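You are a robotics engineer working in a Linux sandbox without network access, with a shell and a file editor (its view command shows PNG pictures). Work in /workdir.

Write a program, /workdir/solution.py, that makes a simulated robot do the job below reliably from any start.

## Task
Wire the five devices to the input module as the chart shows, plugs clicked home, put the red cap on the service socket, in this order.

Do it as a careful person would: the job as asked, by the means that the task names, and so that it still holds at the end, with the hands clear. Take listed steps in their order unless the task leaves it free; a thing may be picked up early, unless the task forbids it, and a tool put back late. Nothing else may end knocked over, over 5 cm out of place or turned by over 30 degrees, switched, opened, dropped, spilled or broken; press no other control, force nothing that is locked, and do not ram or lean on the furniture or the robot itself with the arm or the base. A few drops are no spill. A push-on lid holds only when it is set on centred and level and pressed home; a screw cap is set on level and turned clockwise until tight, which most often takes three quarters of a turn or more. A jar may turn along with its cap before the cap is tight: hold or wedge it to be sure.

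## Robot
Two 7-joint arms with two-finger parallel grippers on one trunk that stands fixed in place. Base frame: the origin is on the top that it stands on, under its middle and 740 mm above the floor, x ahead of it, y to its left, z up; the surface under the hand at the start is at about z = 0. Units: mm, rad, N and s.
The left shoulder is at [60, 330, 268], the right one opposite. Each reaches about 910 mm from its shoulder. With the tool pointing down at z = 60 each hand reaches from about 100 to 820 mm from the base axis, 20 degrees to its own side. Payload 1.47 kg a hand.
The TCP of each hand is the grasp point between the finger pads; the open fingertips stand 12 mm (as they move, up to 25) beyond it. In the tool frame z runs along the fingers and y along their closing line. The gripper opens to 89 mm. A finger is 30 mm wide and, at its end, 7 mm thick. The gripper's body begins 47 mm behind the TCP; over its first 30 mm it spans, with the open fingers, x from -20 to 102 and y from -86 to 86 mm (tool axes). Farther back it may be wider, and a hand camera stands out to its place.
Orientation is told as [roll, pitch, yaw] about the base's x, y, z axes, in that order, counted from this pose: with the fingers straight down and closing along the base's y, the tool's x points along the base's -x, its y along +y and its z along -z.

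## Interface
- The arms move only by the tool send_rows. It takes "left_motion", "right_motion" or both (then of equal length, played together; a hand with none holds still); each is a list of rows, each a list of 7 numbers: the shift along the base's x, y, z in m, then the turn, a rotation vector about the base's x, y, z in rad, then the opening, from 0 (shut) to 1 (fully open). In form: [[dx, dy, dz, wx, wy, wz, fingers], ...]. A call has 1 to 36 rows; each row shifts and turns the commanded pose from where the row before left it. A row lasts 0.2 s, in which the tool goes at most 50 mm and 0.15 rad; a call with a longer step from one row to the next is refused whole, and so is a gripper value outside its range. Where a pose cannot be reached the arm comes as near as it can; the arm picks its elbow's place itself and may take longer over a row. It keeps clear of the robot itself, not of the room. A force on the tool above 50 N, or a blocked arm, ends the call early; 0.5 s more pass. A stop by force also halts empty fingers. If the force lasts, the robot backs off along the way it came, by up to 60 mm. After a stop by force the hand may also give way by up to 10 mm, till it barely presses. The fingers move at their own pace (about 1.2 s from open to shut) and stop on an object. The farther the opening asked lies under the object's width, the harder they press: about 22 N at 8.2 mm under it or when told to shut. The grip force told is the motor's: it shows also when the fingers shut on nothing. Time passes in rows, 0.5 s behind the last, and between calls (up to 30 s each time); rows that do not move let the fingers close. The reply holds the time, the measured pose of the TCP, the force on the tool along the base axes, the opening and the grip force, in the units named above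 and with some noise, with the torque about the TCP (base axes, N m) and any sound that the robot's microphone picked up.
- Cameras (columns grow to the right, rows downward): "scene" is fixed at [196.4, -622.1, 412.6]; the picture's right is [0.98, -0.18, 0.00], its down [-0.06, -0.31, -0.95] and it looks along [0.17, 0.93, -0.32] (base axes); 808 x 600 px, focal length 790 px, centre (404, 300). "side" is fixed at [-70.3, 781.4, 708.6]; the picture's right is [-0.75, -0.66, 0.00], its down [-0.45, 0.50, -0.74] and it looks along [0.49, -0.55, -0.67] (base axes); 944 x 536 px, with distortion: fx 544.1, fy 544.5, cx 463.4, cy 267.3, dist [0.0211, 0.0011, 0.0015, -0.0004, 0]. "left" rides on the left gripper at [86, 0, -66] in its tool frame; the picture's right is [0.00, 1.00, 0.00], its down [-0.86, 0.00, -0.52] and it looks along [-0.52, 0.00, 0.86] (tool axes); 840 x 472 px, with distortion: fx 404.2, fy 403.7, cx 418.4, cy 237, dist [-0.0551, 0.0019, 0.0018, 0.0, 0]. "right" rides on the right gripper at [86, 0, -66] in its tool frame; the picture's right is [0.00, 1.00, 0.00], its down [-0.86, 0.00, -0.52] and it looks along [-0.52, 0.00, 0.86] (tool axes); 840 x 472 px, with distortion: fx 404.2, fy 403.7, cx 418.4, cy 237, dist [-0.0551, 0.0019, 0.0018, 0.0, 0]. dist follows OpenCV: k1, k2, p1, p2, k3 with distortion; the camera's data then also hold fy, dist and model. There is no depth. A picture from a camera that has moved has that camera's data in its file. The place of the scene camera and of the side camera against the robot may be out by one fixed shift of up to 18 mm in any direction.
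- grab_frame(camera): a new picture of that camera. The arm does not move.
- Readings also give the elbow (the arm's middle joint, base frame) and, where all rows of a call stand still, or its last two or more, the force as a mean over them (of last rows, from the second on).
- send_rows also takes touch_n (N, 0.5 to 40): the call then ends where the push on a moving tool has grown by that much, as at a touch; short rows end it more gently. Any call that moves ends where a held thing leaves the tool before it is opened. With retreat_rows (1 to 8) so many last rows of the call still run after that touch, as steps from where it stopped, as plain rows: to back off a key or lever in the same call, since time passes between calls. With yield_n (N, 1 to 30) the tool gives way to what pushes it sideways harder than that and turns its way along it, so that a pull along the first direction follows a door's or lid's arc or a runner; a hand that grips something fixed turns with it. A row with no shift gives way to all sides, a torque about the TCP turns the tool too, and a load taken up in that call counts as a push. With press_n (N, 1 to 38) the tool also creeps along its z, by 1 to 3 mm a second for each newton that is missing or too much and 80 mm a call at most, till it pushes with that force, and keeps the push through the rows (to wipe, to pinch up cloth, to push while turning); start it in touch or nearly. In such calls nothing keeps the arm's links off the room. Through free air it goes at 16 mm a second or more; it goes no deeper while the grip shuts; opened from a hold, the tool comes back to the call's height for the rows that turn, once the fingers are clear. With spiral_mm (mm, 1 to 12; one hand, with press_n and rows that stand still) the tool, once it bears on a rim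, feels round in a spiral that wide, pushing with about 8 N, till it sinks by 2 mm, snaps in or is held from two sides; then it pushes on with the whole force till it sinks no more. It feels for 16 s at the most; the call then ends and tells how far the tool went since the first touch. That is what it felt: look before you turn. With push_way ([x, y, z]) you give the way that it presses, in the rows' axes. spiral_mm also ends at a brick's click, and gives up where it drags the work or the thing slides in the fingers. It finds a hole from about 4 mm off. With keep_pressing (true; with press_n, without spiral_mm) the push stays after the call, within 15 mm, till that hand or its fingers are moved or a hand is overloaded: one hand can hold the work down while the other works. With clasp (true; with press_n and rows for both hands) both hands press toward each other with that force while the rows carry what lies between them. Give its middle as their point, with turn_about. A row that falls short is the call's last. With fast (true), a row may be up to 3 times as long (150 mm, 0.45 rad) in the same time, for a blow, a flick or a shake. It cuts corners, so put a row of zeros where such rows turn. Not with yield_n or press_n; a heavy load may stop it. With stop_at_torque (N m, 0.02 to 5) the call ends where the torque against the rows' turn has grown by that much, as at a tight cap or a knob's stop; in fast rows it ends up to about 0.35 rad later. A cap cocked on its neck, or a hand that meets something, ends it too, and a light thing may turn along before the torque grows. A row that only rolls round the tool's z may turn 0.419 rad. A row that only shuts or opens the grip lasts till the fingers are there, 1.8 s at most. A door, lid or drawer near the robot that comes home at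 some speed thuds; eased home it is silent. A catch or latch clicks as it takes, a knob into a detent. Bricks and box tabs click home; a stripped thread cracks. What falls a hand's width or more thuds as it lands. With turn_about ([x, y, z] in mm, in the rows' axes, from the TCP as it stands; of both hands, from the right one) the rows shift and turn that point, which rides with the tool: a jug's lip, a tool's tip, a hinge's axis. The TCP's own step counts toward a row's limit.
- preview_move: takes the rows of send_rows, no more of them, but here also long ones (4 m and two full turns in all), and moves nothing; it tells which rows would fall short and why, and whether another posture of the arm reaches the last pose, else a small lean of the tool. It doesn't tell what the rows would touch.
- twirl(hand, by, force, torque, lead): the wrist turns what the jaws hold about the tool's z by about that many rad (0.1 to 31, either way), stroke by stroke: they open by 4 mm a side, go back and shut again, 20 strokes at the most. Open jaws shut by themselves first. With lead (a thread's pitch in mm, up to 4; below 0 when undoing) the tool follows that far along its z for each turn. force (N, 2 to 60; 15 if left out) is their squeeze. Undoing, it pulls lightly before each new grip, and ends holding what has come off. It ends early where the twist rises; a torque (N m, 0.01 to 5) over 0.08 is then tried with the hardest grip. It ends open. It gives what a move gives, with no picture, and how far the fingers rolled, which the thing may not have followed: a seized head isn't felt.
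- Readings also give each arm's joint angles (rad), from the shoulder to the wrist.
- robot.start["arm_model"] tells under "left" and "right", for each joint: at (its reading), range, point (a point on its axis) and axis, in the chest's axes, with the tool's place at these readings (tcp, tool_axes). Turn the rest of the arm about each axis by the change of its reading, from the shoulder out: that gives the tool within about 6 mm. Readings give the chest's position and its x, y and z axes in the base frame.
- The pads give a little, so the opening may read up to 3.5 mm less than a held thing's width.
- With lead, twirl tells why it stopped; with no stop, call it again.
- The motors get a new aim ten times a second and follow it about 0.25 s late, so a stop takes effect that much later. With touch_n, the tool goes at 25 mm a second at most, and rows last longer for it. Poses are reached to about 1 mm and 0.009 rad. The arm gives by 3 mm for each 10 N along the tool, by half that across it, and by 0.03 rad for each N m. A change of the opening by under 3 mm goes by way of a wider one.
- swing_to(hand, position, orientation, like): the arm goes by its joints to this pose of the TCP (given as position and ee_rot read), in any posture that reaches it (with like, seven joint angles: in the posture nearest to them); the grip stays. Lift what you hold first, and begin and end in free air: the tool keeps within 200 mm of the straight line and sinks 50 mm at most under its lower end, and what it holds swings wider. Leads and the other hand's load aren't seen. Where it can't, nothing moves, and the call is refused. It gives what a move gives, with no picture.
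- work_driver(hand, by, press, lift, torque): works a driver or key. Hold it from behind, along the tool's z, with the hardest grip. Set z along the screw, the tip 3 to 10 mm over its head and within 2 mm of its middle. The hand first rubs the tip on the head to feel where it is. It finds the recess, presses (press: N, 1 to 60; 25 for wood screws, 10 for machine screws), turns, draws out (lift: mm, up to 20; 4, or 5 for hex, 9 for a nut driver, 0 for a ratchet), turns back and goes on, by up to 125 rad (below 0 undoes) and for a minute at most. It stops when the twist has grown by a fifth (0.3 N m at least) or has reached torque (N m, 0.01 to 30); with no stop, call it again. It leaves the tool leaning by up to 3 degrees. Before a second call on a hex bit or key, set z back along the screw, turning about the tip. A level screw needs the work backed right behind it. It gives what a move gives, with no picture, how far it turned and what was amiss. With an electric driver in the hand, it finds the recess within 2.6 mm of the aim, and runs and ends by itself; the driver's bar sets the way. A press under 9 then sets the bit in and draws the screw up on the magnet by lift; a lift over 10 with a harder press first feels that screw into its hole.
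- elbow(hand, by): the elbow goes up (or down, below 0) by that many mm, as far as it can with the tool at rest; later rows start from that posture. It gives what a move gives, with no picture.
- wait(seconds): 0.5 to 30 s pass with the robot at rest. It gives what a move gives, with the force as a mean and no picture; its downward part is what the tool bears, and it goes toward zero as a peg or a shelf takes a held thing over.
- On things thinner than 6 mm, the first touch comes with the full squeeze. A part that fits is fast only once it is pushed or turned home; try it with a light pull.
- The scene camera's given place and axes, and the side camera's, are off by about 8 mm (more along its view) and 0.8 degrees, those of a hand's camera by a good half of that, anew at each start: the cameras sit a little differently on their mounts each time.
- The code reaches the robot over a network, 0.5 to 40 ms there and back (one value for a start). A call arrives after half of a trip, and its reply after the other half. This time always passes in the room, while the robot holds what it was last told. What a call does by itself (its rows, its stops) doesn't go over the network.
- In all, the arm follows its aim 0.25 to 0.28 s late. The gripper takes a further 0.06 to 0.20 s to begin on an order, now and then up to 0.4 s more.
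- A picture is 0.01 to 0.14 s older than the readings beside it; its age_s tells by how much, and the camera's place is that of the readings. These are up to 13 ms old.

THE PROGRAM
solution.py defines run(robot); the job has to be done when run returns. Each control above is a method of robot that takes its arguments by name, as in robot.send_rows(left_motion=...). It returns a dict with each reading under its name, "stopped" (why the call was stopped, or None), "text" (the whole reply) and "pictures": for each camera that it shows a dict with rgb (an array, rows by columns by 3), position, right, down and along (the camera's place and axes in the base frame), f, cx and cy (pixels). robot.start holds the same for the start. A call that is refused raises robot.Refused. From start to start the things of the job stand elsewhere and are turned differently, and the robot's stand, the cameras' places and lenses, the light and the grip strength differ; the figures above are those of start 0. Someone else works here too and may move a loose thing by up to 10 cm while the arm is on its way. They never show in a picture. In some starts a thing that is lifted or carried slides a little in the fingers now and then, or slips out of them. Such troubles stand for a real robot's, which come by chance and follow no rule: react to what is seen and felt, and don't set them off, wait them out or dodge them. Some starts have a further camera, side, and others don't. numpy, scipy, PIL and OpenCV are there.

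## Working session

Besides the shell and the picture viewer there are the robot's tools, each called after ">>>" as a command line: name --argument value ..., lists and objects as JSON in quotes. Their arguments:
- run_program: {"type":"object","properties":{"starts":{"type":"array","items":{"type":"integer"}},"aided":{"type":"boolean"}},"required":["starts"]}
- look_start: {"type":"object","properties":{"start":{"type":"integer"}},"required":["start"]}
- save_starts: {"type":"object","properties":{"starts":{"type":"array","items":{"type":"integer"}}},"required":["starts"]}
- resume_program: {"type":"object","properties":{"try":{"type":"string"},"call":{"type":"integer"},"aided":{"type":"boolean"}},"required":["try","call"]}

Start 0 reads:
clock: 0.0
left_position: [374.2, 520.3, 330.9]
left_ee_rot: [0.0, 0.0, 0.0]
left_wrist_force: [0.1, 0.2, 0.3]
left_moment: [-0.02, 0.01, -0.01]
left_opening: 88.7
left_grasp_force: 0.1
left_joint angles: [-1.101, -0.428, 0.445, 2.115, 0.182, 1.419, 2.421]
left_elbow: [44.9, 249.1, 552.6]
right_position: [492.5, 0.8, 349.0]
right_ee_rot: [0.0, 0.0, 0.0]
right_wrist_force: [0.6, -0.1, -0.5]
right_moment: [-0.01, 0.0, 0.0]
right_opening: 88.7
right_grasp_force: 0.0
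right_joint angles: [0.356, 0.258, 0.363, 1.388, -0.091, 1.511, -2.428]
right_elbow: [170.0, -273.0, 539.2]
chest position: [0.0, 0.1, 267.8]
chest axes: [[1.0, -0.0004, 0.0], [0.0004, 1.0, 0.0], [0.0, 0.0, 1.0]]
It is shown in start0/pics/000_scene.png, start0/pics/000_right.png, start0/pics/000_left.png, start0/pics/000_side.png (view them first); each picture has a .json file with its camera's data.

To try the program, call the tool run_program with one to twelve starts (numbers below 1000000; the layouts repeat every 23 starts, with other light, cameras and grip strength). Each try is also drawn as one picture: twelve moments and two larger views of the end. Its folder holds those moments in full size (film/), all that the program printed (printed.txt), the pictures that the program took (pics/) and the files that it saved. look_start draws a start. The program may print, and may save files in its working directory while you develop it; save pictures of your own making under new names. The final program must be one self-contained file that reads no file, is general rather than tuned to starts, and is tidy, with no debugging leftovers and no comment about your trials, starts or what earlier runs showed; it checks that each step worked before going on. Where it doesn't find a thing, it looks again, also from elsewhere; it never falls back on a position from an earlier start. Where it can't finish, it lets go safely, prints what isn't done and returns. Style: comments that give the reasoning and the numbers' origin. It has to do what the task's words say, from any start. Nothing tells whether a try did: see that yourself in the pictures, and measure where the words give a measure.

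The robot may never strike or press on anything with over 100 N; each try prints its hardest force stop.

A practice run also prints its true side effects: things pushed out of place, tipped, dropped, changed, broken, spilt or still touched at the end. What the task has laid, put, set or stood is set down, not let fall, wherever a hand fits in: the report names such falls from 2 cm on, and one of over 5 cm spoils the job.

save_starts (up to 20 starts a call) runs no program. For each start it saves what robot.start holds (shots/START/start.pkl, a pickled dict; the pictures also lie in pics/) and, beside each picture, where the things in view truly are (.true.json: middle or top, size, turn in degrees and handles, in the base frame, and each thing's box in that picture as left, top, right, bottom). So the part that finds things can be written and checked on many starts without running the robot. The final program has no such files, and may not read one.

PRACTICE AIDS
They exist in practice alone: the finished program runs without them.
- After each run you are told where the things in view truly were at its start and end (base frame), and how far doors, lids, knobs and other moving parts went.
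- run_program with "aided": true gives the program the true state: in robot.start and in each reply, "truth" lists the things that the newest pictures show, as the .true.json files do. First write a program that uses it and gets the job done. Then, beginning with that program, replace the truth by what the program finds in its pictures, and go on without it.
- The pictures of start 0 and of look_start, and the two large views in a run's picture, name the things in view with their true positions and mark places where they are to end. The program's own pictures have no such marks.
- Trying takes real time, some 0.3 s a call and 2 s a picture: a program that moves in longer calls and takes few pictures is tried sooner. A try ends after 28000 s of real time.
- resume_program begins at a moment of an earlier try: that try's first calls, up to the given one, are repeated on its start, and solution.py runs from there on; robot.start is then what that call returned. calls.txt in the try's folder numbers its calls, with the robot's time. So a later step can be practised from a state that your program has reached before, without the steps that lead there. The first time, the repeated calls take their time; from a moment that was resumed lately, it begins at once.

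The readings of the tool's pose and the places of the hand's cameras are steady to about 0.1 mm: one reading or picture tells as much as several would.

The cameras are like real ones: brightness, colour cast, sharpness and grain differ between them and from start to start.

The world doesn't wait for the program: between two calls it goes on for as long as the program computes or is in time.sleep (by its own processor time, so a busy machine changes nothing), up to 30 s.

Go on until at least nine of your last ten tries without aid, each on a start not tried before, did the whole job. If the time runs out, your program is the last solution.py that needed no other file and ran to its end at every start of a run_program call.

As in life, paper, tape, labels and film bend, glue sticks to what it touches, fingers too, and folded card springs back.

```bash
cd /workdir; ls -laR . | head -60; for f in start0/pics/*.json; do echo $f; cat $f; echo; done; nproc; free -g; python3 -V; pip list 2>/dev/null
```

```text
.:
total 16
drwxr-xr-x  4 agent agent 4096 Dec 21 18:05 .
drwxr-xr-x 22 root  root  4096 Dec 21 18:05 ..
drwxr-xr-x  2 agent agent 4096 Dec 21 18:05 pics
drwxr-xr-x  3 agent agent 4096 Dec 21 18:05 start0

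./pics:
total 8
drwxr-xr-x 2 agent agent 4096 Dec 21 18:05 .
drwxr-xr-x 4 agent agent 4096 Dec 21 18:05 ..

./start0:
total 12
drwxr-xr-x 3 agent agent 4096 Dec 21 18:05 .
drwxr-xr-x 4 agent agent 4096 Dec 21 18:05 ..
drwxr-xr-x 2 agent agent 4096 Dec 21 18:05 pics

./start0/pics:
total 2164
drwxr-xr-x 2 agent agent   4096 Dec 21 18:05 .
drwxr-xr-x 3 agent agent   4096 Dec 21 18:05 ..
-rw-r--r-- 1 agent agent    263 Jan  1  1970 000_left.json
-rw-r--r-- 1 agent agent 459467 Jan  1  1970 000_left.png
-rw-r--r-- 1 agent agent    264 Jan  1  1970 000_right.json
-rw-r--r-- 1 agent agent 474232 Jan  1  1970 000_right.png
-rw-r--r-- 1 agent agent    195 Jan  1  1970 000_scene.json
-rw-r--r-- 1 agent agent 607040 Jan  1  1970 000_scene.png
-rw-r--r-- 1 agent agent    274 Jan  1  1970 000_side.json
-rw-r--r-- 1 agent agent 639189 Jan  1  1970 000_side.png
start0/pics/000_left.json
{"position": [288.1, 520.2, 397.6], "right": [0.0011, 1.0, 0.0016], "down": [0.856, -0.0018, 0.517], "along": [0.517, 0.0007, -0.856], "f": 404.2, "cx": 418.4, "cy": 237.0, "fy": 403.7, "dist": [-0.0551, 0.0019, 0.0018, 0.0, 0], "model": "radial", "age_s": 0.033}
start0/pics/000_right.json
{"position": [405.2, 0.6, 415.1], "right": [0.0007, 1.0, 0.0012], "down": [0.8558, -0.0012, 0.5173], "along": [0.5173, 0.0006, -0.8558], "f": 404.2, "cx": 418.4, "cy": 237.0, "fy": 403.7, "dist": [-0.0551, 0.0019, 0.0018, 0.0, 0], "model": "radial", "age_s": 0.04}
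start0/pics/000_scene.json
{"position": [196.4, -622.1, 412.6], "right": [0.9832, -0.1826, 0.0], "down": [-0.0585, -0.3149, -0.9473], "along": [0.173, 0.9314, -0.3203], "f": 790.3, "cx": 404.0, "cy": 300.0, "age_s": 0.068}
start0/pics/000_side.json
{"position": [-70.3, 781.4, 708.6], "right": [-0.7472, -0.6646, 0.0], "down": [-0.4459, 0.5013, -0.7415], "along": [0.4928, -0.5541, -0.6709], "f": 544.1, "cx": 463.4, "cy": 267.3, "fy": 544.5, "dist": [0.0211, 0.0011, 0.0015, -0.0004, 0], "model": "radial", "age_s": 0.099}
2
               total        used        free      shared  buff/cache   available
Mem:               3           0           3           0           0           3
Swap:              0           0           0
Python 3.13.15
```

View /workdir/start0/pics/000_scene.png

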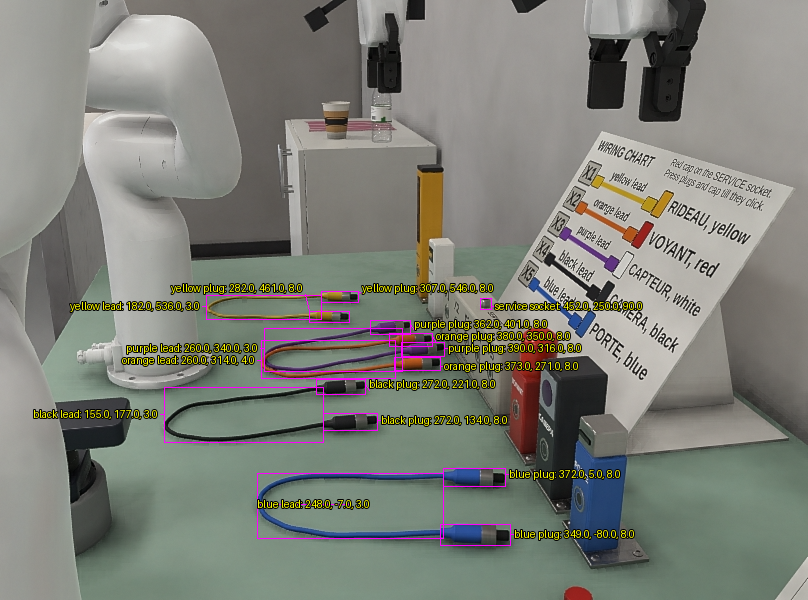

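View /workdir/start0/pics/000_right.png

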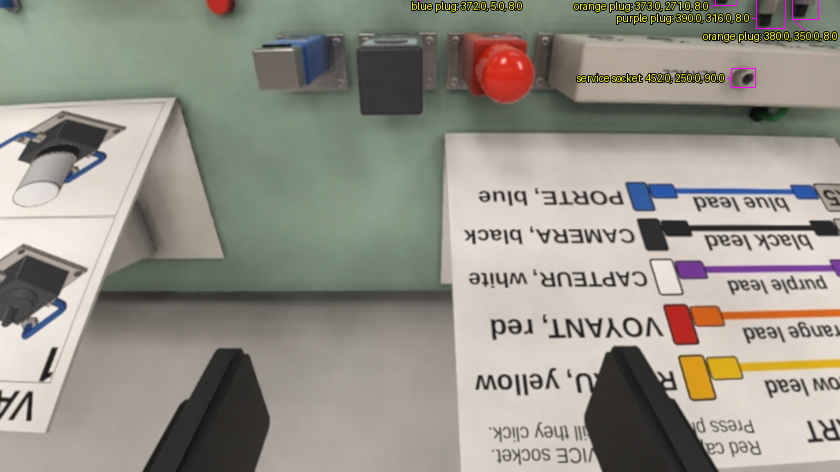

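View /workdir/start0/pics/000_left.png

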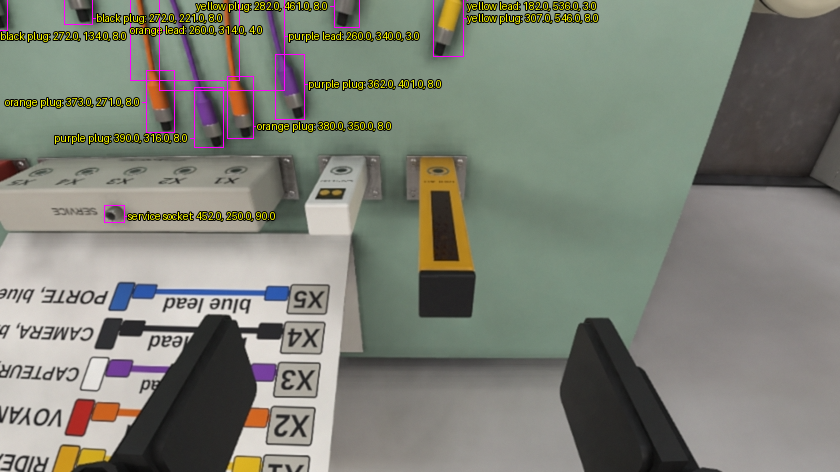

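View /workdir/start0/pics/000_side.png

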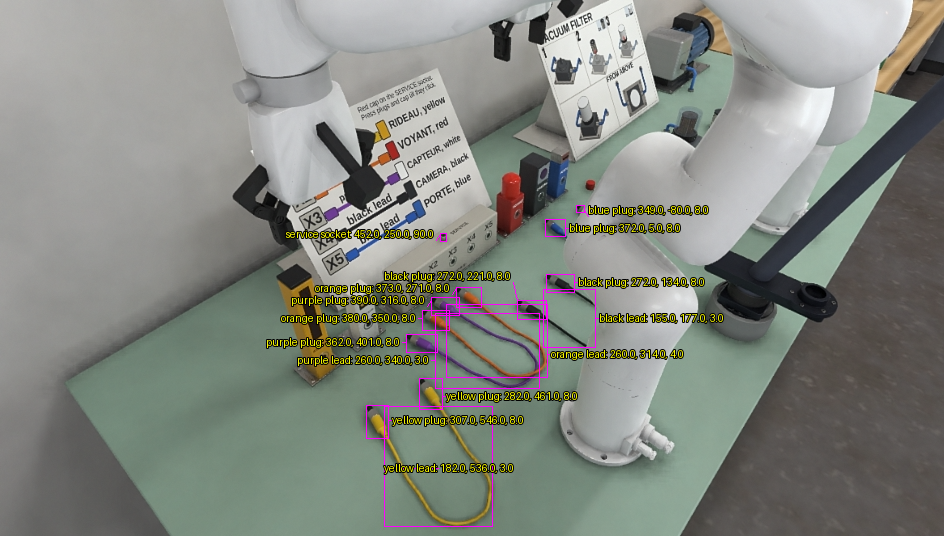

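>>> save_starts --starts '[0,1,2,3,4,5,6,7,8,9,10,11]'

```text
shots/0: start.pkl, pics/000_scene.true.json, pics/000_right.true.json, pics/000_left.true.json, pics/000_side.true.json
shots/1: start.pkl, pics/000_scene.true.json, pics/000_right.true.json, pics/000_left.true.json, pics/000_side.true.json
shots/2: start.pkl, pics/000_scene.true.json, pics/000_right.true.json, pics/000_left.true.json, pics/000_side.true.json
shots/3: start.pkl, pics/000_scene.true.json, pics/000_right.true.json, pics/000_left.true.json, pics/000_side.true.json
shots/4: start.pkl, pics/000_scene.true.json, pics/000_right.true.json, pics/000_left.true.json, pics/000_side.true.json
shots/5: start.pkl, pics/000_scene.true.json, pics/000_right.true.json, pics/000_left.true.json, pics/000_side.true.json
shots/6: start.pkl, pics/000_scene.true.json, pics/000_right.true.json, pics/000_left.true.json, pics/000_side.true.json
shots/7: start.pkl, pics/000_scene.true.json, pics/000_right.true.json, pics/000_left.true.json, pics/000_side.true.json
shots/8: start.pkl, pics/000_scene.true.json, pics/000_right.true.json, pics/000_left.true.json, pics/000_side.true.json
shots/9: start.pkl, pics/000_scene.true.json, pics/000_right.true.json, pics/000_left.true.json, pics/000_side.true.json
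shots/10: start.pkl, pics/000_scene.true.json, pics/000_right.true.json, pics/000_left.true.json, pics/000_side.true.json
shots/11: start.pkl, pics/000_scene.true.json, pics/000_right.true.json, pics/000_left.true.json, pics/000_side.true.json
```

>>> save_starts --starts '[12,13,14,15,16,17,18,19,20,21,22]'

```text
shots/12: start.pkl, pics/000_scene.true.json, pics/000_right.true.json, pics/000_left.true.json, pics/000_side.true.json
shots/13: start.pkl, pics/000_scene.true.json, pics/000_right.true.json, pics/000_left.true.json, pics/000_side.true.json
shots/14: start.pkl, pics/000_scene.true.json, pics/000_right.true.json, pics/000_left.true.json, pics/000_side.true.json
shots/15: start.pkl, pics/000_scene.true.json, pics/000_right.true.json, pics/000_left.true.json, pics/000_side.true.json
shots/16: start.pkl, pics/000_scene.true.json, pics/000_right.true.json, pics/000_left.true.json, pics/000_side.true.json
shots/17: start.pkl, pics/000_scene.true.json, pics/000_right.true.json, pics/000_left.true.json, pics/000_side.true.json
shots/18: start.pkl, pics/000_scene.true.json, pics/000_right.true.json, pics/000_left.true.json, pics/000_side.true.json
shots/19: start.pkl, pics/000_scene.true.json, pics/000_right.true.json, pics/000_left.true.json, pics/000_side.true.json
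shots/20: start.pkl, pics/000_scene.true.json, pics/000_right.true.json, pics/000_left.true.json, pics/000_side.true.json
shots/21: start.pkl, pics/000_scene.true.json, pics/000_right.true.json, pics/000_left.true.json, pics/000_side.true.json
shots/22: start.pkl, pics/000_scene.true.json, pics/000_right.true.json, pics/000_left.true.json, pics/000_side.true.json
```

```bash
cd /workdir; ls -la shots/0 shots/0/pics; for f in shots/0/pics/*.true.json; do echo $f; cat $f; echo; done; python3 -c "
import pickle
s=pickle.load(open('shots/0/start.pkl','rb'))
for k,v in s.items():
    if k=='pictures':
        for c,p in v.items(): print(c,{kk:(vv.shape if kk=='rgb' else vv) for kk,vv in p.items()})
    else: print(k,repr(v))
import cv2,scipy,numpy,PIL
print(cv2.__version__,scipy.__version__,numpy.__version__,PIL.__version__)
"
```

```text
shots/0:
total 5244
drwxr-xr-x  3 agent agent    4096 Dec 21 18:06 .
drwxr-xr-x 25 agent agent    4096 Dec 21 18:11 ..
drwxr-xr-x  2 agent agent    4096 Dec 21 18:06 pics
-rw-r--r--  1 agent agent 5356556 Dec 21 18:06 start.pkl

shots/0/pics:
total 2192
drwxr-xr-x 2 agent agent   4096 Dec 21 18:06 .
drwxr-xr-x 3 agent agent   4096 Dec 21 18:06 ..
-rw-r--r-- 1 agent agent    263 Jan  1  1970 000_left.json
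-rw-r--r-- 1 agent agent 460563 Jan  1  1970 000_left.png
-rw-r--r-- 1 agent agent   2694 Jan  1  1970 000_left.true.json
-rw-r--r-- 1 agent agent    264 Jan  1  1970 000_right.json
-rw-r--r-- 1 agent agent 477264 Jan  1  1970 000_right.png
-rw-r--r-- 1 agent agent   2498 Jan  1  1970 000_right.true.json
-rw-r--r-- 1 agent agent    195 Jan  1  1970 000_scene.json
-rw-r--r-- 1 agent agent 611748 Jan  1  1970 000_scene.png
-rw-r--r-- 1 agent agent   2826 Jan  1  1970 000_scene.true.json
-rw-r--r-- 1 agent agent    274 Jan  1  1970 000_side.json
-rw-r--r-- 1 agent agent 646893 Jan  1  1970 000_side.png
-rw-r--r-- 1 agent agent   2797 Jan  1  1970 000_side.true.json
shots/0/pics/000_left.true.json
{"time_s": 0.0, "things": [{"name": "yellow lead", "centre": [182.0, 536.0, 3.0], "corners": [[257.0, 469.0, 8.0], [281.0, 553.0, 8.0], [134.0, 581.0, 2.0], [112.0, 527.0, 2.0]], "top_z": 8.0, "box": [456, -21, 463, -13]}, {"name": "yellow plug", "centre": [307.0, 546.0, 8.0], "size": [16.0, 16.0, 57.0], "yaw": -106.0, "tilt": 90, "foot_top_z": [0.0, 16.0], "box": [433, -16, 463, 56]}, {"name": "yellow plug", "centre": [282.0, 461.0, 8.0], "size": [16.0, 16.0, 57.0], "yaw": -106.0, "tilt": 90, "foot_top_z": [0.0, 16.0], "box": [334, -20, 359, 27]}, {"name": "orange lead", "centre": [260.0, 314.0, 4.0], "corners": [[347.0, 272.0, 8.0], [354.0, 349.0, 8.0], [200.0, 344.0, 6.0], [192.0, 291.0, 5.0]], "top_z": 8.0, "box": [130, -18, 239, 80]}, {"name": "orange plug", "centre": [380.0, 350.0, 8.0], "size": [16.0, 16.0, 57.0], "yaw": -89.0, "tilt": 90, "foot_top_z": [0.0, 16.0], "box": [227, 76, 253, 138]}, {"name": "orange plug", "centre": [373.0, 271.0, 8.0], "size": [16.0, 16.0, 57.0], "yaw": -93.0, "tilt": 90, "foot_top_z": [-1.0, 17.0], "box": [146, 70, 174, 132]}, {"name": "purple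 lead", "centre": [260.0, 340.0, 3.0], "corners": [[201.0, 303.0, 2.0], [363.0, 314.0, 8.0], [336.0, 396.0, 8.0], [196.0, 361.0, 2.0]], "top_z": 8.0, "box": [159, -19, 284, 90]}, {"name": "purple plug", "centre": [362.0, 401.0, 8.0], "size": [16.0, 16.0, 57.0], "yaw": -80.0, "tilt": 90, "foot_top_z": [0.0, 16.0], "box": [275, 54, 304, 119]}, {"name": "purple plug", "centre": [390.0, 316.0, 8.0], "size": [16.0, 16.0, 57.0], "yaw": -85.0, "tilt": 90, "foot_top_z": [0.0, 16.0], "box": [194, 87, 223, 147]}, {"name": "black lead", "centre": [155.0, 177.0, 3.0], "corners": [[92.0, 150.0, 2.0], [246.0, 134.0, 8.0], [245.0, 221.0, 8.0], [95.0, 208.0, 2.0]], "top_z": 8.0}, {"name": "black plug", "centre": [272.0, 221.0, 8.0], "size": [16.0, 16.0, 57.0], "yaw": -90.0, "tilt": 90, "foot_top_z": [0.0, 16.0], "box": [64, -10, 92, 24]}, {"name": "black plug", "centre": [272.0, 134.0, 8.0], "size": [16.0, 16.0, 57.0], "yaw": -90.0, "tilt": 90, "foot_top_z": [0.0, 16.0], "box": [-9, -3, 7, 30]}, {"name": "blue lead", "centre": [248.0, -7.0, 3.0], "corners": [[324.0, -73.0, 8.0], [347.0, 12.0, 8.0], [193.0, 37.0, 2.0], [182.0, -16.0, 2.0]], "top_z": 8.0}, {"name": "blue plug", "centre": [372.0, 5.0, 8.0], "size": [16.0, 16.0, 57.0], "yaw": -105.0, "tilt": 90, "foot_top_z": [0.0, 16.0]}, {"name": "blue plug", "centre": [349.0, -80.0, 8.0], "size": [16.0, 16.0, 57.0], "yaw": -105.0, "tilt": 90, "foot_top_z": [0.0, 16.0]}, {"name": "service socket", "centre": [452.0, 250.0, 90.0], "size": [12.0, 12.0, 10.0], "yaw": -90.0, "tilt": 0, "foot_top_z": [85.0, 95.0], "box": [104, 205, 124, 222]}]}
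shots/0/pics/000_right.true.json
{"time_s": 0.0, "things": [{"name": "yellow lead", "centre": [182.0, 536.0, 3.0], "corners": [[257.0, 469.0, 8.0], [281.0, 553.0, 8.0], [134.0, 581.0, 2.0], [112.0, 527.0, 2.0]], "top_z": 8.0}, {"name": "yellow plug", "centre": [307.0, 546.0, 8.0], "size": [16.0, 16.0, 57.0], "yaw": -106.0, "tilt": 90, "foot_top_z": [0.0, 16.0]}, {"name": "yellow plug", "centre": [282.0, 461.0, 8.0], "size": [16.0, 16.0, 57.0], "yaw": -106.0, "tilt": 90, "foot_top_z": [0.0, 16.0]}, {"name": "orange lead", "centre": [260.0, 314.0, 4.0], "corners": [[347.0, 272.0, 8.0], [354.0, 349.0, 8.0], [200.0, 344.0, 6.0], [192.0, 291.0, 5.0]], "top_z": 8.0}, {"name": "orange plug", "centre": [380.0, 350.0, 8.0], "size": [16.0, 16.0, 57.0], "yaw": -89.0, "tilt": 90, "foot_top_z": [0.0, 16.0], "box": [792, -6, 818, 19]}, {"name": "orange plug", "centre": [373.0, 271.0, 8.0], "size": [16.0, 16.0, 57.0], "yaw": -93.0, "tilt": 90, "foot_top_z": [-1.0, 17.0], "box": [715, -12, 736, 5]}, {"name": "purple lead", "centre": [260.0, 340.0, 3.0], "corners": [[201.0, 303.0, 2.0], [363.0, 314.0, 8.0], [336.0, 396.0, 8.0], [196.0, 361.0, 2.0]], "top_z": 8.0}, {"name": "purple plug", "centre": [362.0, 401.0, 8.0], "size": [16.0, 16.0, 57.0], "yaw": -80.0, "tilt": 90, "foot_top_z": [0.0, 16.0]}, {"name": "purple plug", "centre": [390.0, 316.0, 8.0], "size": [16.0, 16.0, 57.0], "yaw": -85.0, "tilt": 90, "foot_top_z": [0.0, 16.0], "box": [756, -9, 785, 28]}, {"name": "black lead", "centre": [155.0, 177.0, 3.0], "corners": [[92.0, 150.0, 2.0], [246.0, 134.0, 8.0], [245.0, 221.0, 8.0], [95.0, 208.0, 2.0]], "top_z": 8.0}, {"name": "black plug", "centre": [272.0, 221.0, 8.0], "size": [16.0, 16.0, 57.0], "yaw": -90.0, "tilt": 90, "foot_top_z": [0.0, 16.0]}, {"name": "black plug", "centre": [272.0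, 134.0, 8.0], "size": [16.0, 16.0, 57.0], "yaw": -90.0, "tilt": 90, "foot_top_z": [0.0, 16.0]}, {"name": "blue lead", "centre": [248.0, -7.0, 3.0], "corners": [[324.0, -73.0, 8.0], [347.0, 12.0, 8.0], [193.0, 37.0, 2.0], [182.0, -16.0, 2.0]], "top_z": 8.0}, {"name": "blue plug", "centre": [372.0, 5.0, 8.0], "size": [16.0, 16.0, 57.0], "yaw": -105.0, "tilt": 90, "foot_top_z": [0.0, 16.0], "box": [411, -21, 430, -3]}, {"name": "blue plug", "centre": [349.0, -80.0, 8.0], "size": [16.0, 16.0, 57.0], "yaw": -105.0, "tilt": 90, "foot_top_z": [0.0, 16.0]}, {"name": "service socket", "centre": [452.0, 250.0, 90.0], "size": [12.0, 12.0, 10.0], "yaw": -90.0, "tilt": 0, "foot_top_z": [85.0, 95.0], "box": [731, 68, 755, 87]}]}
shots/0/pics/000_scene.true.json
{"time_s": 0.0, "things": [{"name": "yellow lead", "centre": [182.0, 536.0, 3.0], "corners": [[257.0, 469.0, 8.0], [281.0, 553.0, 8.0], [134.0, 581.0, 2.0], [112.0, 527.0, 2.0]], "top_z": 8.0, "box": [206, 295, 321, 319]}, {"name": "yellow plug", "centre": [307.0, 546.0, 8.0], "size": [16.0, 16.0, 57.0], "yaw": -106.0, "tilt": 90, "foot_top_z": [0.0, 16.0], "box": [321, 291, 358, 302]}, {"name": "yellow plug", "centre": [282.0, 461.0, 8.0], "size": [16.0, 16.0, 57.0], "yaw": -106.0, "tilt": 90, "foot_top_z": [0.0, 16.0], "box": [309, 311, 349, 322]}, {"name": "orange lead", "centre": [260.0, 314.0, 4.0], "corners": [[347.0, 272.0, 8.0], [354.0, 349.0, 8.0], [200.0, 344.0, 6.0], [192.0, 291.0, 5.0]], "top_z": 8.0, "box": [261, 340, 395, 378]}, {"name": "orange plug", "centre": [380.0, 350.0, 8.0], "size": [16.0, 16.0, 57.0], "yaw": -89.0, "tilt": 90, "foot_top_z": [0.0, 16.0], "box": [389, 333, 432, 346]}, {"name": "orange plug", "centre": [373.0, 271.0, 8.0], "size": [16.0, 16.0, 57.0], "yaw": -93.0, "tilt": 90, "foot_top_z":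 [-1.0, 17.0], "box": [394, 357, 440, 370]}, {"name": "purple lead", "centre": [260.0, 340.0, 3.0], "corners": [[201.0, 303.0, 2.0], [363.0, 314.0, 8.0], [336.0, 396.0, 8.0], [196.0, 361.0, 2.0]], "top_z": 8.0, "box": [264, 328, 402, 371]}, {"name": "purple plug", "centre": [362.0, 401.0, 8.0], "size": [16.0, 16.0, 57.0], "yaw": -80.0, "tilt": 90, "foot_top_z": [0.0, 16.0], "box": [370, 320, 410, 334]}, {"name": "purple plug", "centre": [390.0, 316.0, 8.0], "size": [16.0, 16.0, 57.0], "yaw": -85.0, "tilt": 90, "foot_top_z": [0.0, 16.0], "box": [401, 342, 444, 356]}, {"name": "black lead", "centre": [155.0, 177.0, 3.0], "corners": [[92.0, 150.0, 2.0], [246.0, 134.0, 8.0], [245.0, 221.0, 8.0], [95.0, 208.0, 2.0]], "top_z": 8.0, "box": [164, 387, 323, 442]}, {"name": "black plug", "centre": [272.0, 221.0, 8.0], "size": [16.0, 16.0, 57.0], "yaw": -90.0, "tilt": 90, "foot_top_z": [0.0, 16.0], "box": [316, 379, 365, 394]}, {"name": "black plug", "centre": [272.0, 134.0, 8.0], "size": [16.0, 16.0, 57.0], "yaw": -90.0, "tilt": 90, "foot_top_z": [0.0, 16.0], "box": [323, 413, 377, 430]}, {"name": "blue lead", "centre": [248.0, -7.0, 3.0], "corners": [[324.0, -73.0, 8.0], [347.0, 12.0, 8.0], [193.0, 37.0, 2.0], [182.0, -16.0, 2.0]], "top_z": 8.0, "box": [257, 473, 443, 538]}, {"name": "blue plug", "centre": [372.0, 5.0, 8.0], "size": [16.0, 16.0, 57.0], "yaw": -105.0, "tilt": 90, "foot_top_z": [0.0, 16.0], "box": [443, 468, 505, 486]}, {"name": "blue plug", "centre": [349.0, -80.0, 8.0], "size": [16.0, 16.0, 57.0], "yaw": -105.0, "tilt": 90, "foot_top_z": [0.0, 16.0], "box": [440, 524, 510, 545]}, {"name": "service socket", "centre": [452.0, 250.0, 90.0], "size": [12.0, 12.0, 10.0], "yaw": -90.0, "tilt": 0, "foot_top_z": [85.0, 95.0], "box": [480, 298, 491, 309]}]}
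shots/0/pics/000_side.true.json
{"time_s": 0.0, "things": [{"name": "yellow lead", "centre": [182.0, 536.0, 3.0], "corners": [[257.0, 469.0, 8.0], [281.0, 553.0, 8.0], [134.0, 581.0, 2.0], [112.0, 527.0, 2.0]], "top_z": 8.0, "box": [384, 406, 492, 526]}, {"name": "yellow plug", "centre": [307.0, 546.0, 8.0], "size": [16.0, 16.0, 57.0], "yaw": -106.0, "tilt": 90, "foot_top_z": [0.0, 16.0], "box": [366, 405, 388, 438]}, {"name": "yellow plug", "centre": [282.0, 461.0, 8.0], "size": [16.0, 16.0, 57.0], "yaw": -106.0, "tilt": 90, "foot_top_z": [0.0, 16.0], "box": [419, 378, 442, 409]}, {"name": "orange lead", "centre": [260.0, 314.0, 4.0], "corners": [[347.0, 272.0, 8.0], [354.0, 349.0, 8.0], [200.0, 344.0, 6.0], [192.0, 291.0, 5.0]], "top_z": 8.0, "box": [446, 304, 547, 377]}, {"name": "orange plug", "centre": [380.0, 350.0, 8.0], "size": [16.0, 16.0, 57.0], "yaw": -89.0, "tilt": 90, "foot_top_z": [0.0, 16.0], "box": [422, 310, 449, 330]}, {"name": "orange plug", "centre": [373.0, 271.0, 8.0], "size": [16.0, 16.0, 57.0], "yaw": -93.0, "tilt": 90, "foot_top_z": [-1.0, 17.0], "box": [456, 287, 481, 307]}, {"name": "purple lead", "centre": [260.0, 340.0, 3.0], "corners": [[201.0, 303.0, 2.0], [363.0, 314.0, 8.0], [336.0, 396.0, 8.0], [196.0, 361.0, 2.0]], "top_z": 8.0, "box": [435, 313, 539, 388]}, {"name": "purple plug", "centre": [362.0, 401.0, 8.0], "size": [16.0, 16.0, 57.0], "yaw": -80.0, "tilt": 90, "foot_top_z": [0.0, 16.0], "box": [406, 334, 437, 352]}, {"name": "purple plug", "centre": [390.0, 316.0, 8.0], "size": [16.0, 16.0, 57.0], "yaw": -85.0, "tilt": 90, "foot_top_z": [0.0, 16.0], "box": [431, 297, 459, 315]}, {"name": "black lead", "centre": [155.0, 177.0, 3.0], "corners": [[92.0, 150.0, 2.0], [246.0, 134.0, 8.0], [245.0, 221.0, 8.0], [95.0, 208.0, 2.0]], "top_z":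 8.0, "box": [543, 289, 595, 347]}, {"name": "black plug", "centre": [272.0, 221.0, 8.0], "size": [16.0, 16.0, 57.0], "yaw": -90.0, "tilt": 90, "foot_top_z": [0.0, 16.0], "box": [517, 300, 546, 319]}, {"name": "black plug", "centre": [272.0, 134.0, 8.0], "size": [16.0, 16.0, 57.0], "yaw": -90.0, "tilt": 90, "foot_top_z": [0.0, 16.0], "box": [546, 274, 574, 292]}, {"name": "blue lead", "centre": [248.0, -7.0, 3.0], "corners": [[324.0, -73.0, 8.0], [347.0, 12.0, 8.0], [193.0, 37.0, 2.0], [182.0, -16.0, 2.0]], "top_z": 8.0}, {"name": "blue plug", "centre": [372.0, 5.0, 8.0], "size": [16.0, 16.0, 57.0], "yaw": -105.0, "tilt": 90, "foot_top_z": [0.0, 16.0], "box": [545, 219, 565, 236]}, {"name": "blue plug", "centre": [349.0, -80.0, 8.0], "size": [16.0, 16.0, 57.0], "yaw": -105.0, "tilt": 90, "foot_top_z": [0.0, 16.0], "box": [576, 205, 584, 212]}, {"name": "service socket", "centre": [452.0, 250.0, 90.0], "size": [12.0, 12.0, 10.0], "yaw": -90.0, "tilt": 0, "foot_top_z": [85.0, 95.0], "box": [440, 233, 446, 241]}]}
stopped None
text 'clock: 0.0\nleft_position: [374.2, 520.3, 330.9]\nleft_ee_rot: [0.0, 0.0, 0.0]\nleft_wrist_force: [0.1, 0.2, 0.3]\nleft_moment: [-0.02, 0.01, -0.01]\nleft_opening: 88.7\nleft_grasp_force: 0.1\nleft_joint angles: [-1.101, -0.428, 0.445, 2.115, 0.182, 1.419, 2.421]\nleft_elbow: [44.9, 249.1, 552.6]\nright_position: [492.5, 0.8, 349.0]\nright_ee_rot: [0.0, 0.0, 0.0]\nright_wrist_force: [0.6, -0.1, -0.5]\nright_moment: [-0.01, 0.0, 0.0]\nright_opening: 88.7\nright_grasp_force: 0.0\nright_joint angles: [0.356, 0.258, 0.363, 1.388, -0.091, 1.511, -2.428]\nright_elbow: [170.0, -273.0, 539.2]\nchest position: [0.0, 0.1, 267.8]\nchest axes: [[1.0, -0.0004, 0.0], [0.0004, 1.0, 0.0], [0.0, 0.0, 1.0]]'
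clock 0.0
left_position [374.2, 520.3, 330.9]
left_ee_rot [0.0, 0.0, 0.0]
left_wrist_force [0.1, 0.2, 0.3]
left_moment [-0.02, 0.01, -0.01]
left_opening 88.7
left_grasp_force 0.1
left_joint angles [-1.101, -0.428, 0.445, 2.115, 0.182, 1.419, 2.421]
left_elbow [44.9, 249.1, 552.6]
right_position [492.5, 0.8, 349.0]
right_ee_rot [0.0, 0.0, 0.0]
right_wrist_force [0.6, -0.1, -0.5]
right_moment [-0.01, 0.0, 0.0]
right_opening 88.7
right_grasp_force 0.0
right_joint angles [0.356, 0.258, 0.363, 1.388, -0.091, 1.511, -2.428]
right_elbow [170.0, -273.0, 539.2]
chest position [0.0, 0.1, 267.8]
chest axes [[1.0, -0.0004, 0.0], [0.0004, 1.0, 0.0], [0.0, 0.0, 1.0]]
scene {'position': array([ 196.4, -622.1,  412.6]), 'right': array([ 0.9832, -0.1826,  0.    ]), 'down': array([-0.0585, -0.3149, -0.9473]), 'along': array([ 0.173 ,  0.9314, -0.3203]), 'f': 790.3, 'cx': 404.0, 'cy': 300.0, 'age_s': 0.068, 'rgb': (600, 808, 3)}
right {'position': array([405.2,   0.6, 415.1]), 'right': array([7.0e-04, 1.0e+00, 1.2e-03]), 'down': array([ 0.8558, -0.0012,  0.5173]), 'along': array([ 5.173e-01,  6.000e-04, -8.558e-01]), 'f': 404.2, 'cx': 418.4, 'cy': 237.0, 'fy': 403.7, 'dist': array([-0.0551,  0.0019,  0.0018,  0.    ,  0.    ]), 'model': 'radial', 'age_s': 0.04, 'rgb': (472, 840, 3)}
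left {'position': array([288.1, 520.2, 397.6]), 'right': array([0.0011, 1.    , 0.0016]), 'down': array([ 0.856 , -0.0018,  0.517 ]), 'along': array([ 5.17e-01,  7.00e-04, -8.56e-01]), 'f': 404.2, 'cx': 418.4, 'cy': 237.0, 'fy': 403.7, 'dist': array([-0.0551,  0.0019,  0.0018,  0.    ,  0.    ]), 'model': 'radial', 'age_s': 0.033, 'rgb': (472, 840, 3)}
side {'position': array([-70.3, 781.4, 708.6]), 'right': array([-0.7472, -0.6646,  0.    ]), 'down': array([-0.4459,  0.5013, -0.7415]), 'along': array([ 0.4928, -0.5541, -0.6709]), 'f': 544.1, 'cx': 463.4, 'cy': 267.3, 'fy': 544.5, 'dist': array([ 0.0211,  0.0011,  0.0015, -0.0004,  0.    ]), 'model': 'radial', 'age_s': 0.099, 'rgb': (536, 944, 3)}
arm_model {'left': {'at': [-1.102, -0.42848, 0.44419, 2.11604, 0.18151, 1.4193, 2.42007], 'range': [[-3.05433, 3.05433], [-2.02458, 2.05949], [-3.05433, 3.05433], [-0.05236, 3.15905], [-3.05433, 3.05433], [-1.65806, 3.10669], [-3.05433, 3.05433]], 'point': [[60.0, 330.0, 0.0], [60.0, 330.0, 0.0], [5.0, 221.4, 266.6], [44.6, 249.7, 286.3], [316.8, 470.3, 309.9], [316.8, 470.3, 309.9], [373.9, 520.5, 212.9]], 'axis': [[0.0, 0.0, -1.0], [-0.8921, 0.4518, 0.0], [0.1877, 0.3706, -0.9096], [-0.6289, 0.7567, 0.1785], [-0.7424, -0.6527, 0.1511], [-0.6602, 0.7511, 0.0], [0.0001, 0.0, 1.0]], 'slides': [False, False, False, False, False, False, False], 'tcp': [373.8, 520.5, 63.1], 'tool_axes': [[-1.0, 0.0004, 0.0001], [0.0004, 1.0, 0.0], [-0.0001, 0.0, -1.0]]}, 'right': {'at': [0.35517, 0.25831, 0.36338, 1.38806, -0.09146, 1.5118, -2.42828], 'range': [[-3.05433, 3.05433], [-2.02458, 2.05949], [-3.05433, 3.05433], [-0.05236, 3.15905], [-3.05433, 3.05433], [-1.65806, 3.10669], [-3.05433, 3.05433]], 'point': [[60.0, -330.0, 0.0], [60.0, -330.0, 0.0], [130.2, -304.0, 283.3], [168.2, -270.0, 270.8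], [434.8, -48.7, 327.6], [434.8, -48.7, 327.6], [492.4, 1.0, 230.6]], 'axis': [[0.0, 0.0, 1.0], [-0.3478, 0.9376, 0.0], [0.2395, 0.0888, 0.9668], [-0.6473, 0.7568, 0.0908], [0.7551, 0.6529, -0.059], [-0.6541, 0.7564, -0.0004], [0.0003, -0.0004, -1.0]], 'slides': [False, False, False, False, False, False, False], 'tcp': [492.4, 0.9, 80.8], 'tool_axes': [[-1.0, 0.0003, -0.0003], [0.0003, 1.0, -0.0004], [0.0003, -0.0004, -1.0]]}}
4.12.0 1.16.1 2.3.5 12.3.0
```

```bash
cd /workdir; mkdir -p v; cat > mont.py <<'E'
import sys,cv2,numpy as np
def mont(files,out,cols=2,scale=1.0,labels=None):
    ims=[cv2.imread(f) if isinstance(f,str) else f for f in files]
    ims=[cv2.resize(i,None,fx=scale,fy=scale,interpolation=cv2.INTER_AREA if scale<1 else cv2.INTER_CUBIC) for i in ims]
    h=max(i.shape[0] for i in ims);w=max(i.shape[1] for i in ims)
    rows=(len(ims)+cols-1)//cols
    M=np.zeros((rows*h,cols*w,3),np.uint8)
    for k,i in enumerate(ims):
        r,c=divmod(k,cols)
        M[r*h:r*h+i.shape[0],c*w:c*w+i.shape[1]]=i
        t=labels[k] if labels else (files[k][-28:] if isinstance(files[k],str) else str(k))
        cv2.putText(M,str(t),(c*w+4,r*h+16),0,0.5,(0,255,255),1,cv2.LINE_AA)
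    cv2.imwrite(out,M)
if __name__=='__main__':
    mont(sys.argv[4:],sys.argv[1],int(sys.argv[2]),float(sys.argv[3]))
E
python3 mont.py v/a.png 2 1 shots/{1,2,3,4}/pics/000_scene.png;python3 mont.py v/b.png 2 1 shots/{1,2,3}/pics/000_{right,left}.png
python3 - <<'E'
import json,pickle
for s in range(23):
    S=pickle.load(open(f'shots/{s}/start.pkl','rb'))
    T=json.load(open(f'shots/{s}/pics/000_scene.true.json'))['things']
    print(s,S['left_position'],S['right_position'],S['chest position'],list(S['pictures']),S['pictures']['scene']['position'],[ (round(S['pictures'][c]['f']),S['pictures'][c]['rgb'].shape[:2]) for c in ('left','right')])
    print('   ',' | '.join(f"{t['name'].split()[0]} {t['centre'][0]:.0f},{t['centre'][1]:.0f},{t['centre'][2]:.0f} {t.get('yaw',0)+90:.0f}" for t in T if 'lead' not in t['name']))
E
```

```text
0 [374.2, 520.3, 330.9] [492.5, 0.8, 349.0] [0.0, 0.1, 267.8] ['scene', 'right', 'left', 'side'] [ 196.4 -622.1  412.6] [(404, (472, 840)), (404, (472, 840))]
    yellow 307,546,8 -16 | yellow 282,461,8 -16 | orange 380,350,8 1 | orange 373,271,8 -3 | purple 362,401,8 10 | purple 390,316,8 5 | black 272,221,8 0 | black 272,134,8 0 | blue 372,5,8 -15 | blue 349,-80,8 -15 | service 452,250,90 0
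1 [411.9, 211.0, 316.5] [380.7, -91.8, 296.6] [0.1, 0.2, 268.0] ['scene', 'right', 'left', 'side'] [233.8 746.4 673.2] [(404, (472, 840)), (404, (472, 840))]
    yellow 337,384,8 19 | yellow 366,301,8 19 | orange 363,212,8 -8 | orange 337,139,8 -17 | purple 351,253,8 9 | purple 375,167,8 4 | black 325,59,8 -27 | black 283,-15,8 -31 | blue 358,-150,8 1 | blue 360,-238,8 1 | service 452,100,90 0
2 [333.4, 205.2, 381.1] [374.7, -114.5, 381.8] [-0.1, -0.1, 268.0] ['scene', 'right', 'left', 'side'] [ 167.7 -591.3  721.7] [(404, (472, 840)), (404, (472, 840))]
    yellow 382,425,8 -23 | yellow 348,344,8 -23 | orange 358,193,8 1 | orange 350,111,8 -6 | purple 371,240,8 -5 | purple 380,150,8 4 | black 298,1,8 -6 | black 289,-86,8 -6 | blue 309,-178,8 -22 | blue 277,-259,8 -21 | service 452,100,90 0
3 [387.6, 252.7, 298.4] [384.5, -75.5, 374.8] [0.1, 0.0, 268.1] ['scene', 'right', 'left', 'side'] [176.9 707.  728.9] [(404, (472, 840)), (404, (472, 840))]
    yellow 363,402,8 7 | yellow 374,314,8 7 | orange 342,114,8 23 | orange 376,33,8 23 | purple 352,265,8 -10 | purple 336,178,8 -10 | black 338,-21,8 9 | black 351,-108,8 9 | blue 296,-161,8 -38 | blue 243,-231,8 -37 | service 452,100,90 0
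4 [388.4, 51.3, 330.7] [377.8, -266.8, 331.4] [-0.1, 0.0, 268.0] ['scene', 'right', 'left', 'side'] [  47.2 -772.9  485.6] [(404, (472, 840)), (404, (472, 840))]
    yellow 373,335,8 3 | yellow 378,247,8 3 | orange 346,19,8 -9 | orange 334,-70,8 -10 | purple 371,71,8 -1 | purple 371,-18,8 -2 | black 323,-116,8 -19 | black 294,-199,8 -19 | blue 359,-268,8 -2 | blue 356,-356,8 -2 | service 452,0,90 0
5 [415.2, 204.5, 323.2] [381.6, -87.4, 340.2] [0.1, -0.1, 268.1] ['scene', 'right', 'left', 'side'] [ 206.6 -535.4  751.1] [(404, (472, 840)), (404, (472, 840))]
    yellow 342,401,8 -25 | yellow 305,322,8 -25 | orange 339,106,8 19 | orange 367,22,8 19 | purple 353,273,8 -10 | purple 337,186,8 -10 | black 364,-36,8 6 | black 373,-124,8 6 | blue 282,-162,8 -1 | blue 281,-250,8 -1 | service 452,100,90 0
6 [408.3, 217.6, 327.6] [380.4, -93.3, 362.5] [0.0, 0.0, 268.0] ['scene', 'right', 'left', 'side'] [144.  896.6 377.9] [(404, (472, 840)), (404, (472, 840))]
    yellow 323,415,8 26 | yellow 362,336,8 26 | orange 343,110,8 -3 | orange 327,24,8 -6 | purple 378,162,8 -6 | purple 369,75,8 -6 | black 338,-35,8 4 | black 345,-122,8 4 | blue 338,-200,8 29 | blue 380,-277,8 29 | service 452,100,90 0
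7 [387.4, 57.9, 314.3] [331.4, -208.8, 351.8] [0.0, 0.0, 267.9] ['scene', 'right', 'left', 'side'] [ 103.4 -752.8  590.4] [(404, (472, 840)), (404, (472, 840))]
    yellow 294,287,8 16 | yellow 317,203,8 15 | orange 326,7,8 -6 | orange 317,-81,8 -6 | purple 355,148,8 -18 | purple 328,64,8 -19 | black 320,-137,8 3 | black 325,-224,8 3 | blue 346,-277,8 -3 | blue 342,-365,8 -3 | service 452,0,90 0
8 [420.7, 468.6, 287.7] [454.8, 84.4, 302.1] [0.1, -0.1, 268.1] ['scene', 'right', 'left', 'side'] [183.1 909.1 681.6] [(404, (472, 840)), (404, (472, 840))]
    yellow 316,559,8 32 | yellow 362,484,8 32 | orange 349,263,8 0 | orange 359,177,8 -5 | purple 369,392,8 7 | purple 379,304,8 7 | black 361,216,8 -10 | black 310,129,8 -3 | blue 263,6,8 -27 | blue 223,-72,8 -27 | service 452,250,90 0
9 [342.1, 190.3, 374.2] [382.4, -84.1, 287.8] [0.1, 0.1, 267.9] ['scene', 'right', 'left', 'side'] [213.4 916.  340.1] [(404, (472, 840)), (404, (472, 840))]
    yellow 376,431,8 -5 | yellow 367,343,8 -5 | orange 381,125,8 1 | orange 382,37,8 1 | purple 339,275,8 -5 | purple 331,188,8 -5 | black 304,-10,8 -6 | black 294,-97,8 -6 | blue 379,-208,8 -1 | blue 377,-298,8 6 | service 452,100,90 0
10 [447.8, 117.8, 284.8] [362.6, -287.5, 336.1] [-0.0, 0.0, 268.3] ['scene', 'right', 'left', 'side'] [ 241.  -807.8  470.8] [(404, (472, 840)), (404, (472, 840))]
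    yellow 260,205,8 6 | yellow 270,117,8 6 | orange 313,17,8 15 | orange 337,-67,8 14 | purple 380,188,8 -11 | purple 363,101,8 -11 | black 362,-125,8 -29 | black 284,-188,8 -35 | blue 375,-253,8 2 | blue 379,-340,8 2 | service 452,0,90 0
11 [436.3, 451.6, 296.4] [390.7, 25.1, 372.2] [-0.0, 0.1, 268.0] ['scene', 'right', 'left', 'side'] [-14.8 903.8 625.3] [(404, (472, 840)), (404, (472, 840))]
    yellow 357,578,8 16 | yellow 370,506,8 13 | orange 327,274,8 5 | orange 333,188,8 2 | purple 382,441,8 -26 | purple 359,360,8 -24 | black 369,128,8 -26 | black 331,49,8 -26 | blue 302,-10,8 20 | blue 332,-93,8 20 | service 452,250,90 0
12 [385.3, 68.5, 334.2] [395.3, -240.6, 310.4] [0.0, 0.2, 267.9] ['scene', 'right', 'left', 'side'] [ 180.7 -824.9  414.1] [(404, (472, 840)), (404, (472, 840))]
    yellow 274,184,8 8 | yellow 287,97,8 8 | orange 334,8,8 18 | orange 361,-76,8 18 | purple 369,138,8 4 | purple 376,50,8 5 | black 355,-123,8 16 | black 379,-207,8 16 | blue 361,-267,8 4 | blue 368,-355,8 4 | service 452,0,90 0
13 [496.4, 433.4, 298.2] [388.9, -47.8, 337.7] [0.2, 0.1, 268.1] ['scene', 'right', 'left', 'side'] [-8.320e+01  5.000e-01  7.634e+02] [(404, (472, 840)), (404, (472, 840))]
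    yellow 347,429,8 9 | yellow 360,342,8 9 | orange 321,161,8 3 | orange 326,73,8 3 | purple 334,290,8 9 | purple 348,203,8 9 | black 318,115,8 3 | black 323,28,8 4 | blue 334,-45,8 -3 | blue 330,-133,8 -3 | service 452,150,90 0
14 [349.7, 302.8, 377.8] [390.7, 29.8, 353.7] [0.1, -0.1, 268.0] ['scene', 'right', 'left', 'side'] [ 107.3 -631.4  514.2] [(404, (472, 840)), (404, (472, 840))]
    yellow 332,489,8 -29 | yellow 289,412,8 -29 | orange 340,208,8 -13 | orange 320,122,8 -13 | purple 369,372,8 -10 | purple 353,286,8 -10 | black 318,71,8 -15 | black 295,-14,8 -15 | blue 335,-76,8 -32 | blue 288,-150,8 -32 | service 452,200,90 0
15 [342.0, 190.8, 346.0] [359.9, -154.4, 372.7] [-0.1, -0.1, 267.9] ['scene', 'right', 'left', 'side'] [ 212.9 -816.3  326. ] [(404, (472, 840)), (404, (472, 840))]
    yellow 239,293,8 30 | yellow 283,217,8 29 | orange 375,108,8 -6 | orange 365,20,8 -6 | purple 360,266,8 10 | purple 375,179,8 10 | black 342,-22,8 -16 | black 317,-107,8 -16 | blue 294,-169,8 -18 | blue 268,-252,8 -18 | service 452,100,90 0
16 [338.2, 197.3, 372.2] [426.4, -180.1, 294.8] [-0.1, 0.0, 267.8] ['scene', 'right', 'left', 'side'] [ 48.2 833.9 407.5] [(404, (472, 840)), (404, (472, 840))]
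    yellow 360,291,8 3 | yellow 366,203,8 3 | orange 366,117,8 5 | orange 375,30,8 5 | purple 312,239,8 9 | purple 317,154,8 4 | black 327,-24,8 22 | black 360,-105,8 22 | blue 316,-171,8 -17 | blue 288,-255,8 -20 | service 452,100,90 0
17 [339.1, 385.5, 375.4] [462.7, 2.2, 346.7] [-0.2, 0.1, 268.0] ['scene', 'right', 'left', 'side'] [ 159.7 -662.1  331.2] [(404, (472, 840)), (404, (472, 840))]
    yellow 338,442,8 12 | yellow 389,365,8 13 | orange 373,259,8 -2 | orange 371,171,8 -3 | purple 382,399,8 3 | purple 361,309,8 4 | black 359,225,8 -2 | black 354,145,8 -5 | blue 364,72,8 -38 | blue 310,3,8 -38 | service 452,250,90 0
18 [388.5, 48.1, 333.5] [410.9, -269.7, 384.9] [-0.1, -0.0, 268.0] ['scene', 'right', 'left', 'side'] [-86.5 -12.1 761.5] [(404, (472, 840)), (404, (472, 840))]
    yellow 241,264,8 32 | yellow 288,189,8 32 | orange 319,17,8 11 | orange 335,-70,8 11 | purple 296,58,8 3 | purple 301,-29,8 4 | black 331,-114,8 -5 | black 323,-202,8 -5 | blue 373,-257,8 6 | blue 382,-344,8 6 | service 452,0,90 0
19 [447.3, 231.5, 302.2] [362.8, -147.2, 367.8] [0.0, 0.2, 267.7] ['scene', 'right', 'left', 'side'] [ 76.  828.6 522. ] [(404, (472, 840)), (404, (472, 840))]
    yellow 373,410,8 -21 | yellow 340,328,8 -21 | orange 338,128,8 3 | orange 340,40,8 2 | purple 353,180,8 5 | purple 361,92,8 5 | black 364,-17,8 -14 | black 343,-103,8 -14 | blue 308,-169,8 -21 | blue 277,-251,8 -21 | service 452,100,90 0
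20 [389.6, 508.6, 331.0] [387.7, 54.4, 318.7] [-0.3, -0.1, 268.1] ['scene', 'right', 'left', 'side'] [ 26.7 861.9 667.1] [(404, (472, 840)), (404, (472, 840))]
    yellow 345,537,8 -14 | yellow 324,451,8 -14 | orange 374,255,8 -16 | orange 343,173,8 -20 | purple 321,403,8 20 | purple 342,331,8 17 | black 369,111,8 1 | black 370,23,8 1 | blue 293,0,8 21 | blue 324,-82,8 21 | service 452,250,90 0
21 [384.0, 76.9, 354.4] [339.3, -195.8, 363.5] [0.0, -0.0, 267.9] ['scene', 'right', 'left', 'side'] [ 230.3 -854.3  376.6] [(404, (472, 840)), (404, (472, 840))]
    yellow 362,295,8 -14 | yellow 340,209,8 -14 | orange 366,22,8 1 | orange 366,-67,8 2 | purple 355,63,8 12 | purple 369,-25,8 12 | black 323,-124,8 -1 | black 321,-212,8 -1 | blue 337,-289,8 27 | blue 377,-367,8 27 | service 452,0,90 0
22 [377.3, 267.8, 342.7] [370.9, -126.2, 301.5] [-0.1, 0.0, 268.1] ['scene', 'right', 'left', 'side'] [-14.3 713.7 646.1] [(404, (472, 840)), (404, (472, 840))]
    yellow 317,398,8 27 | yellow 356,319,8 27 | orange 365,108,8 0 | orange 365,20,8 0 | purple 329,152,8 9 | purple 343,65,8 9 | black 352,-17,8 4 | black 358,-105,8 4 | blue 317,-147,8 5 | blue 325,-234,8 5 | service 452,100,90 0
```

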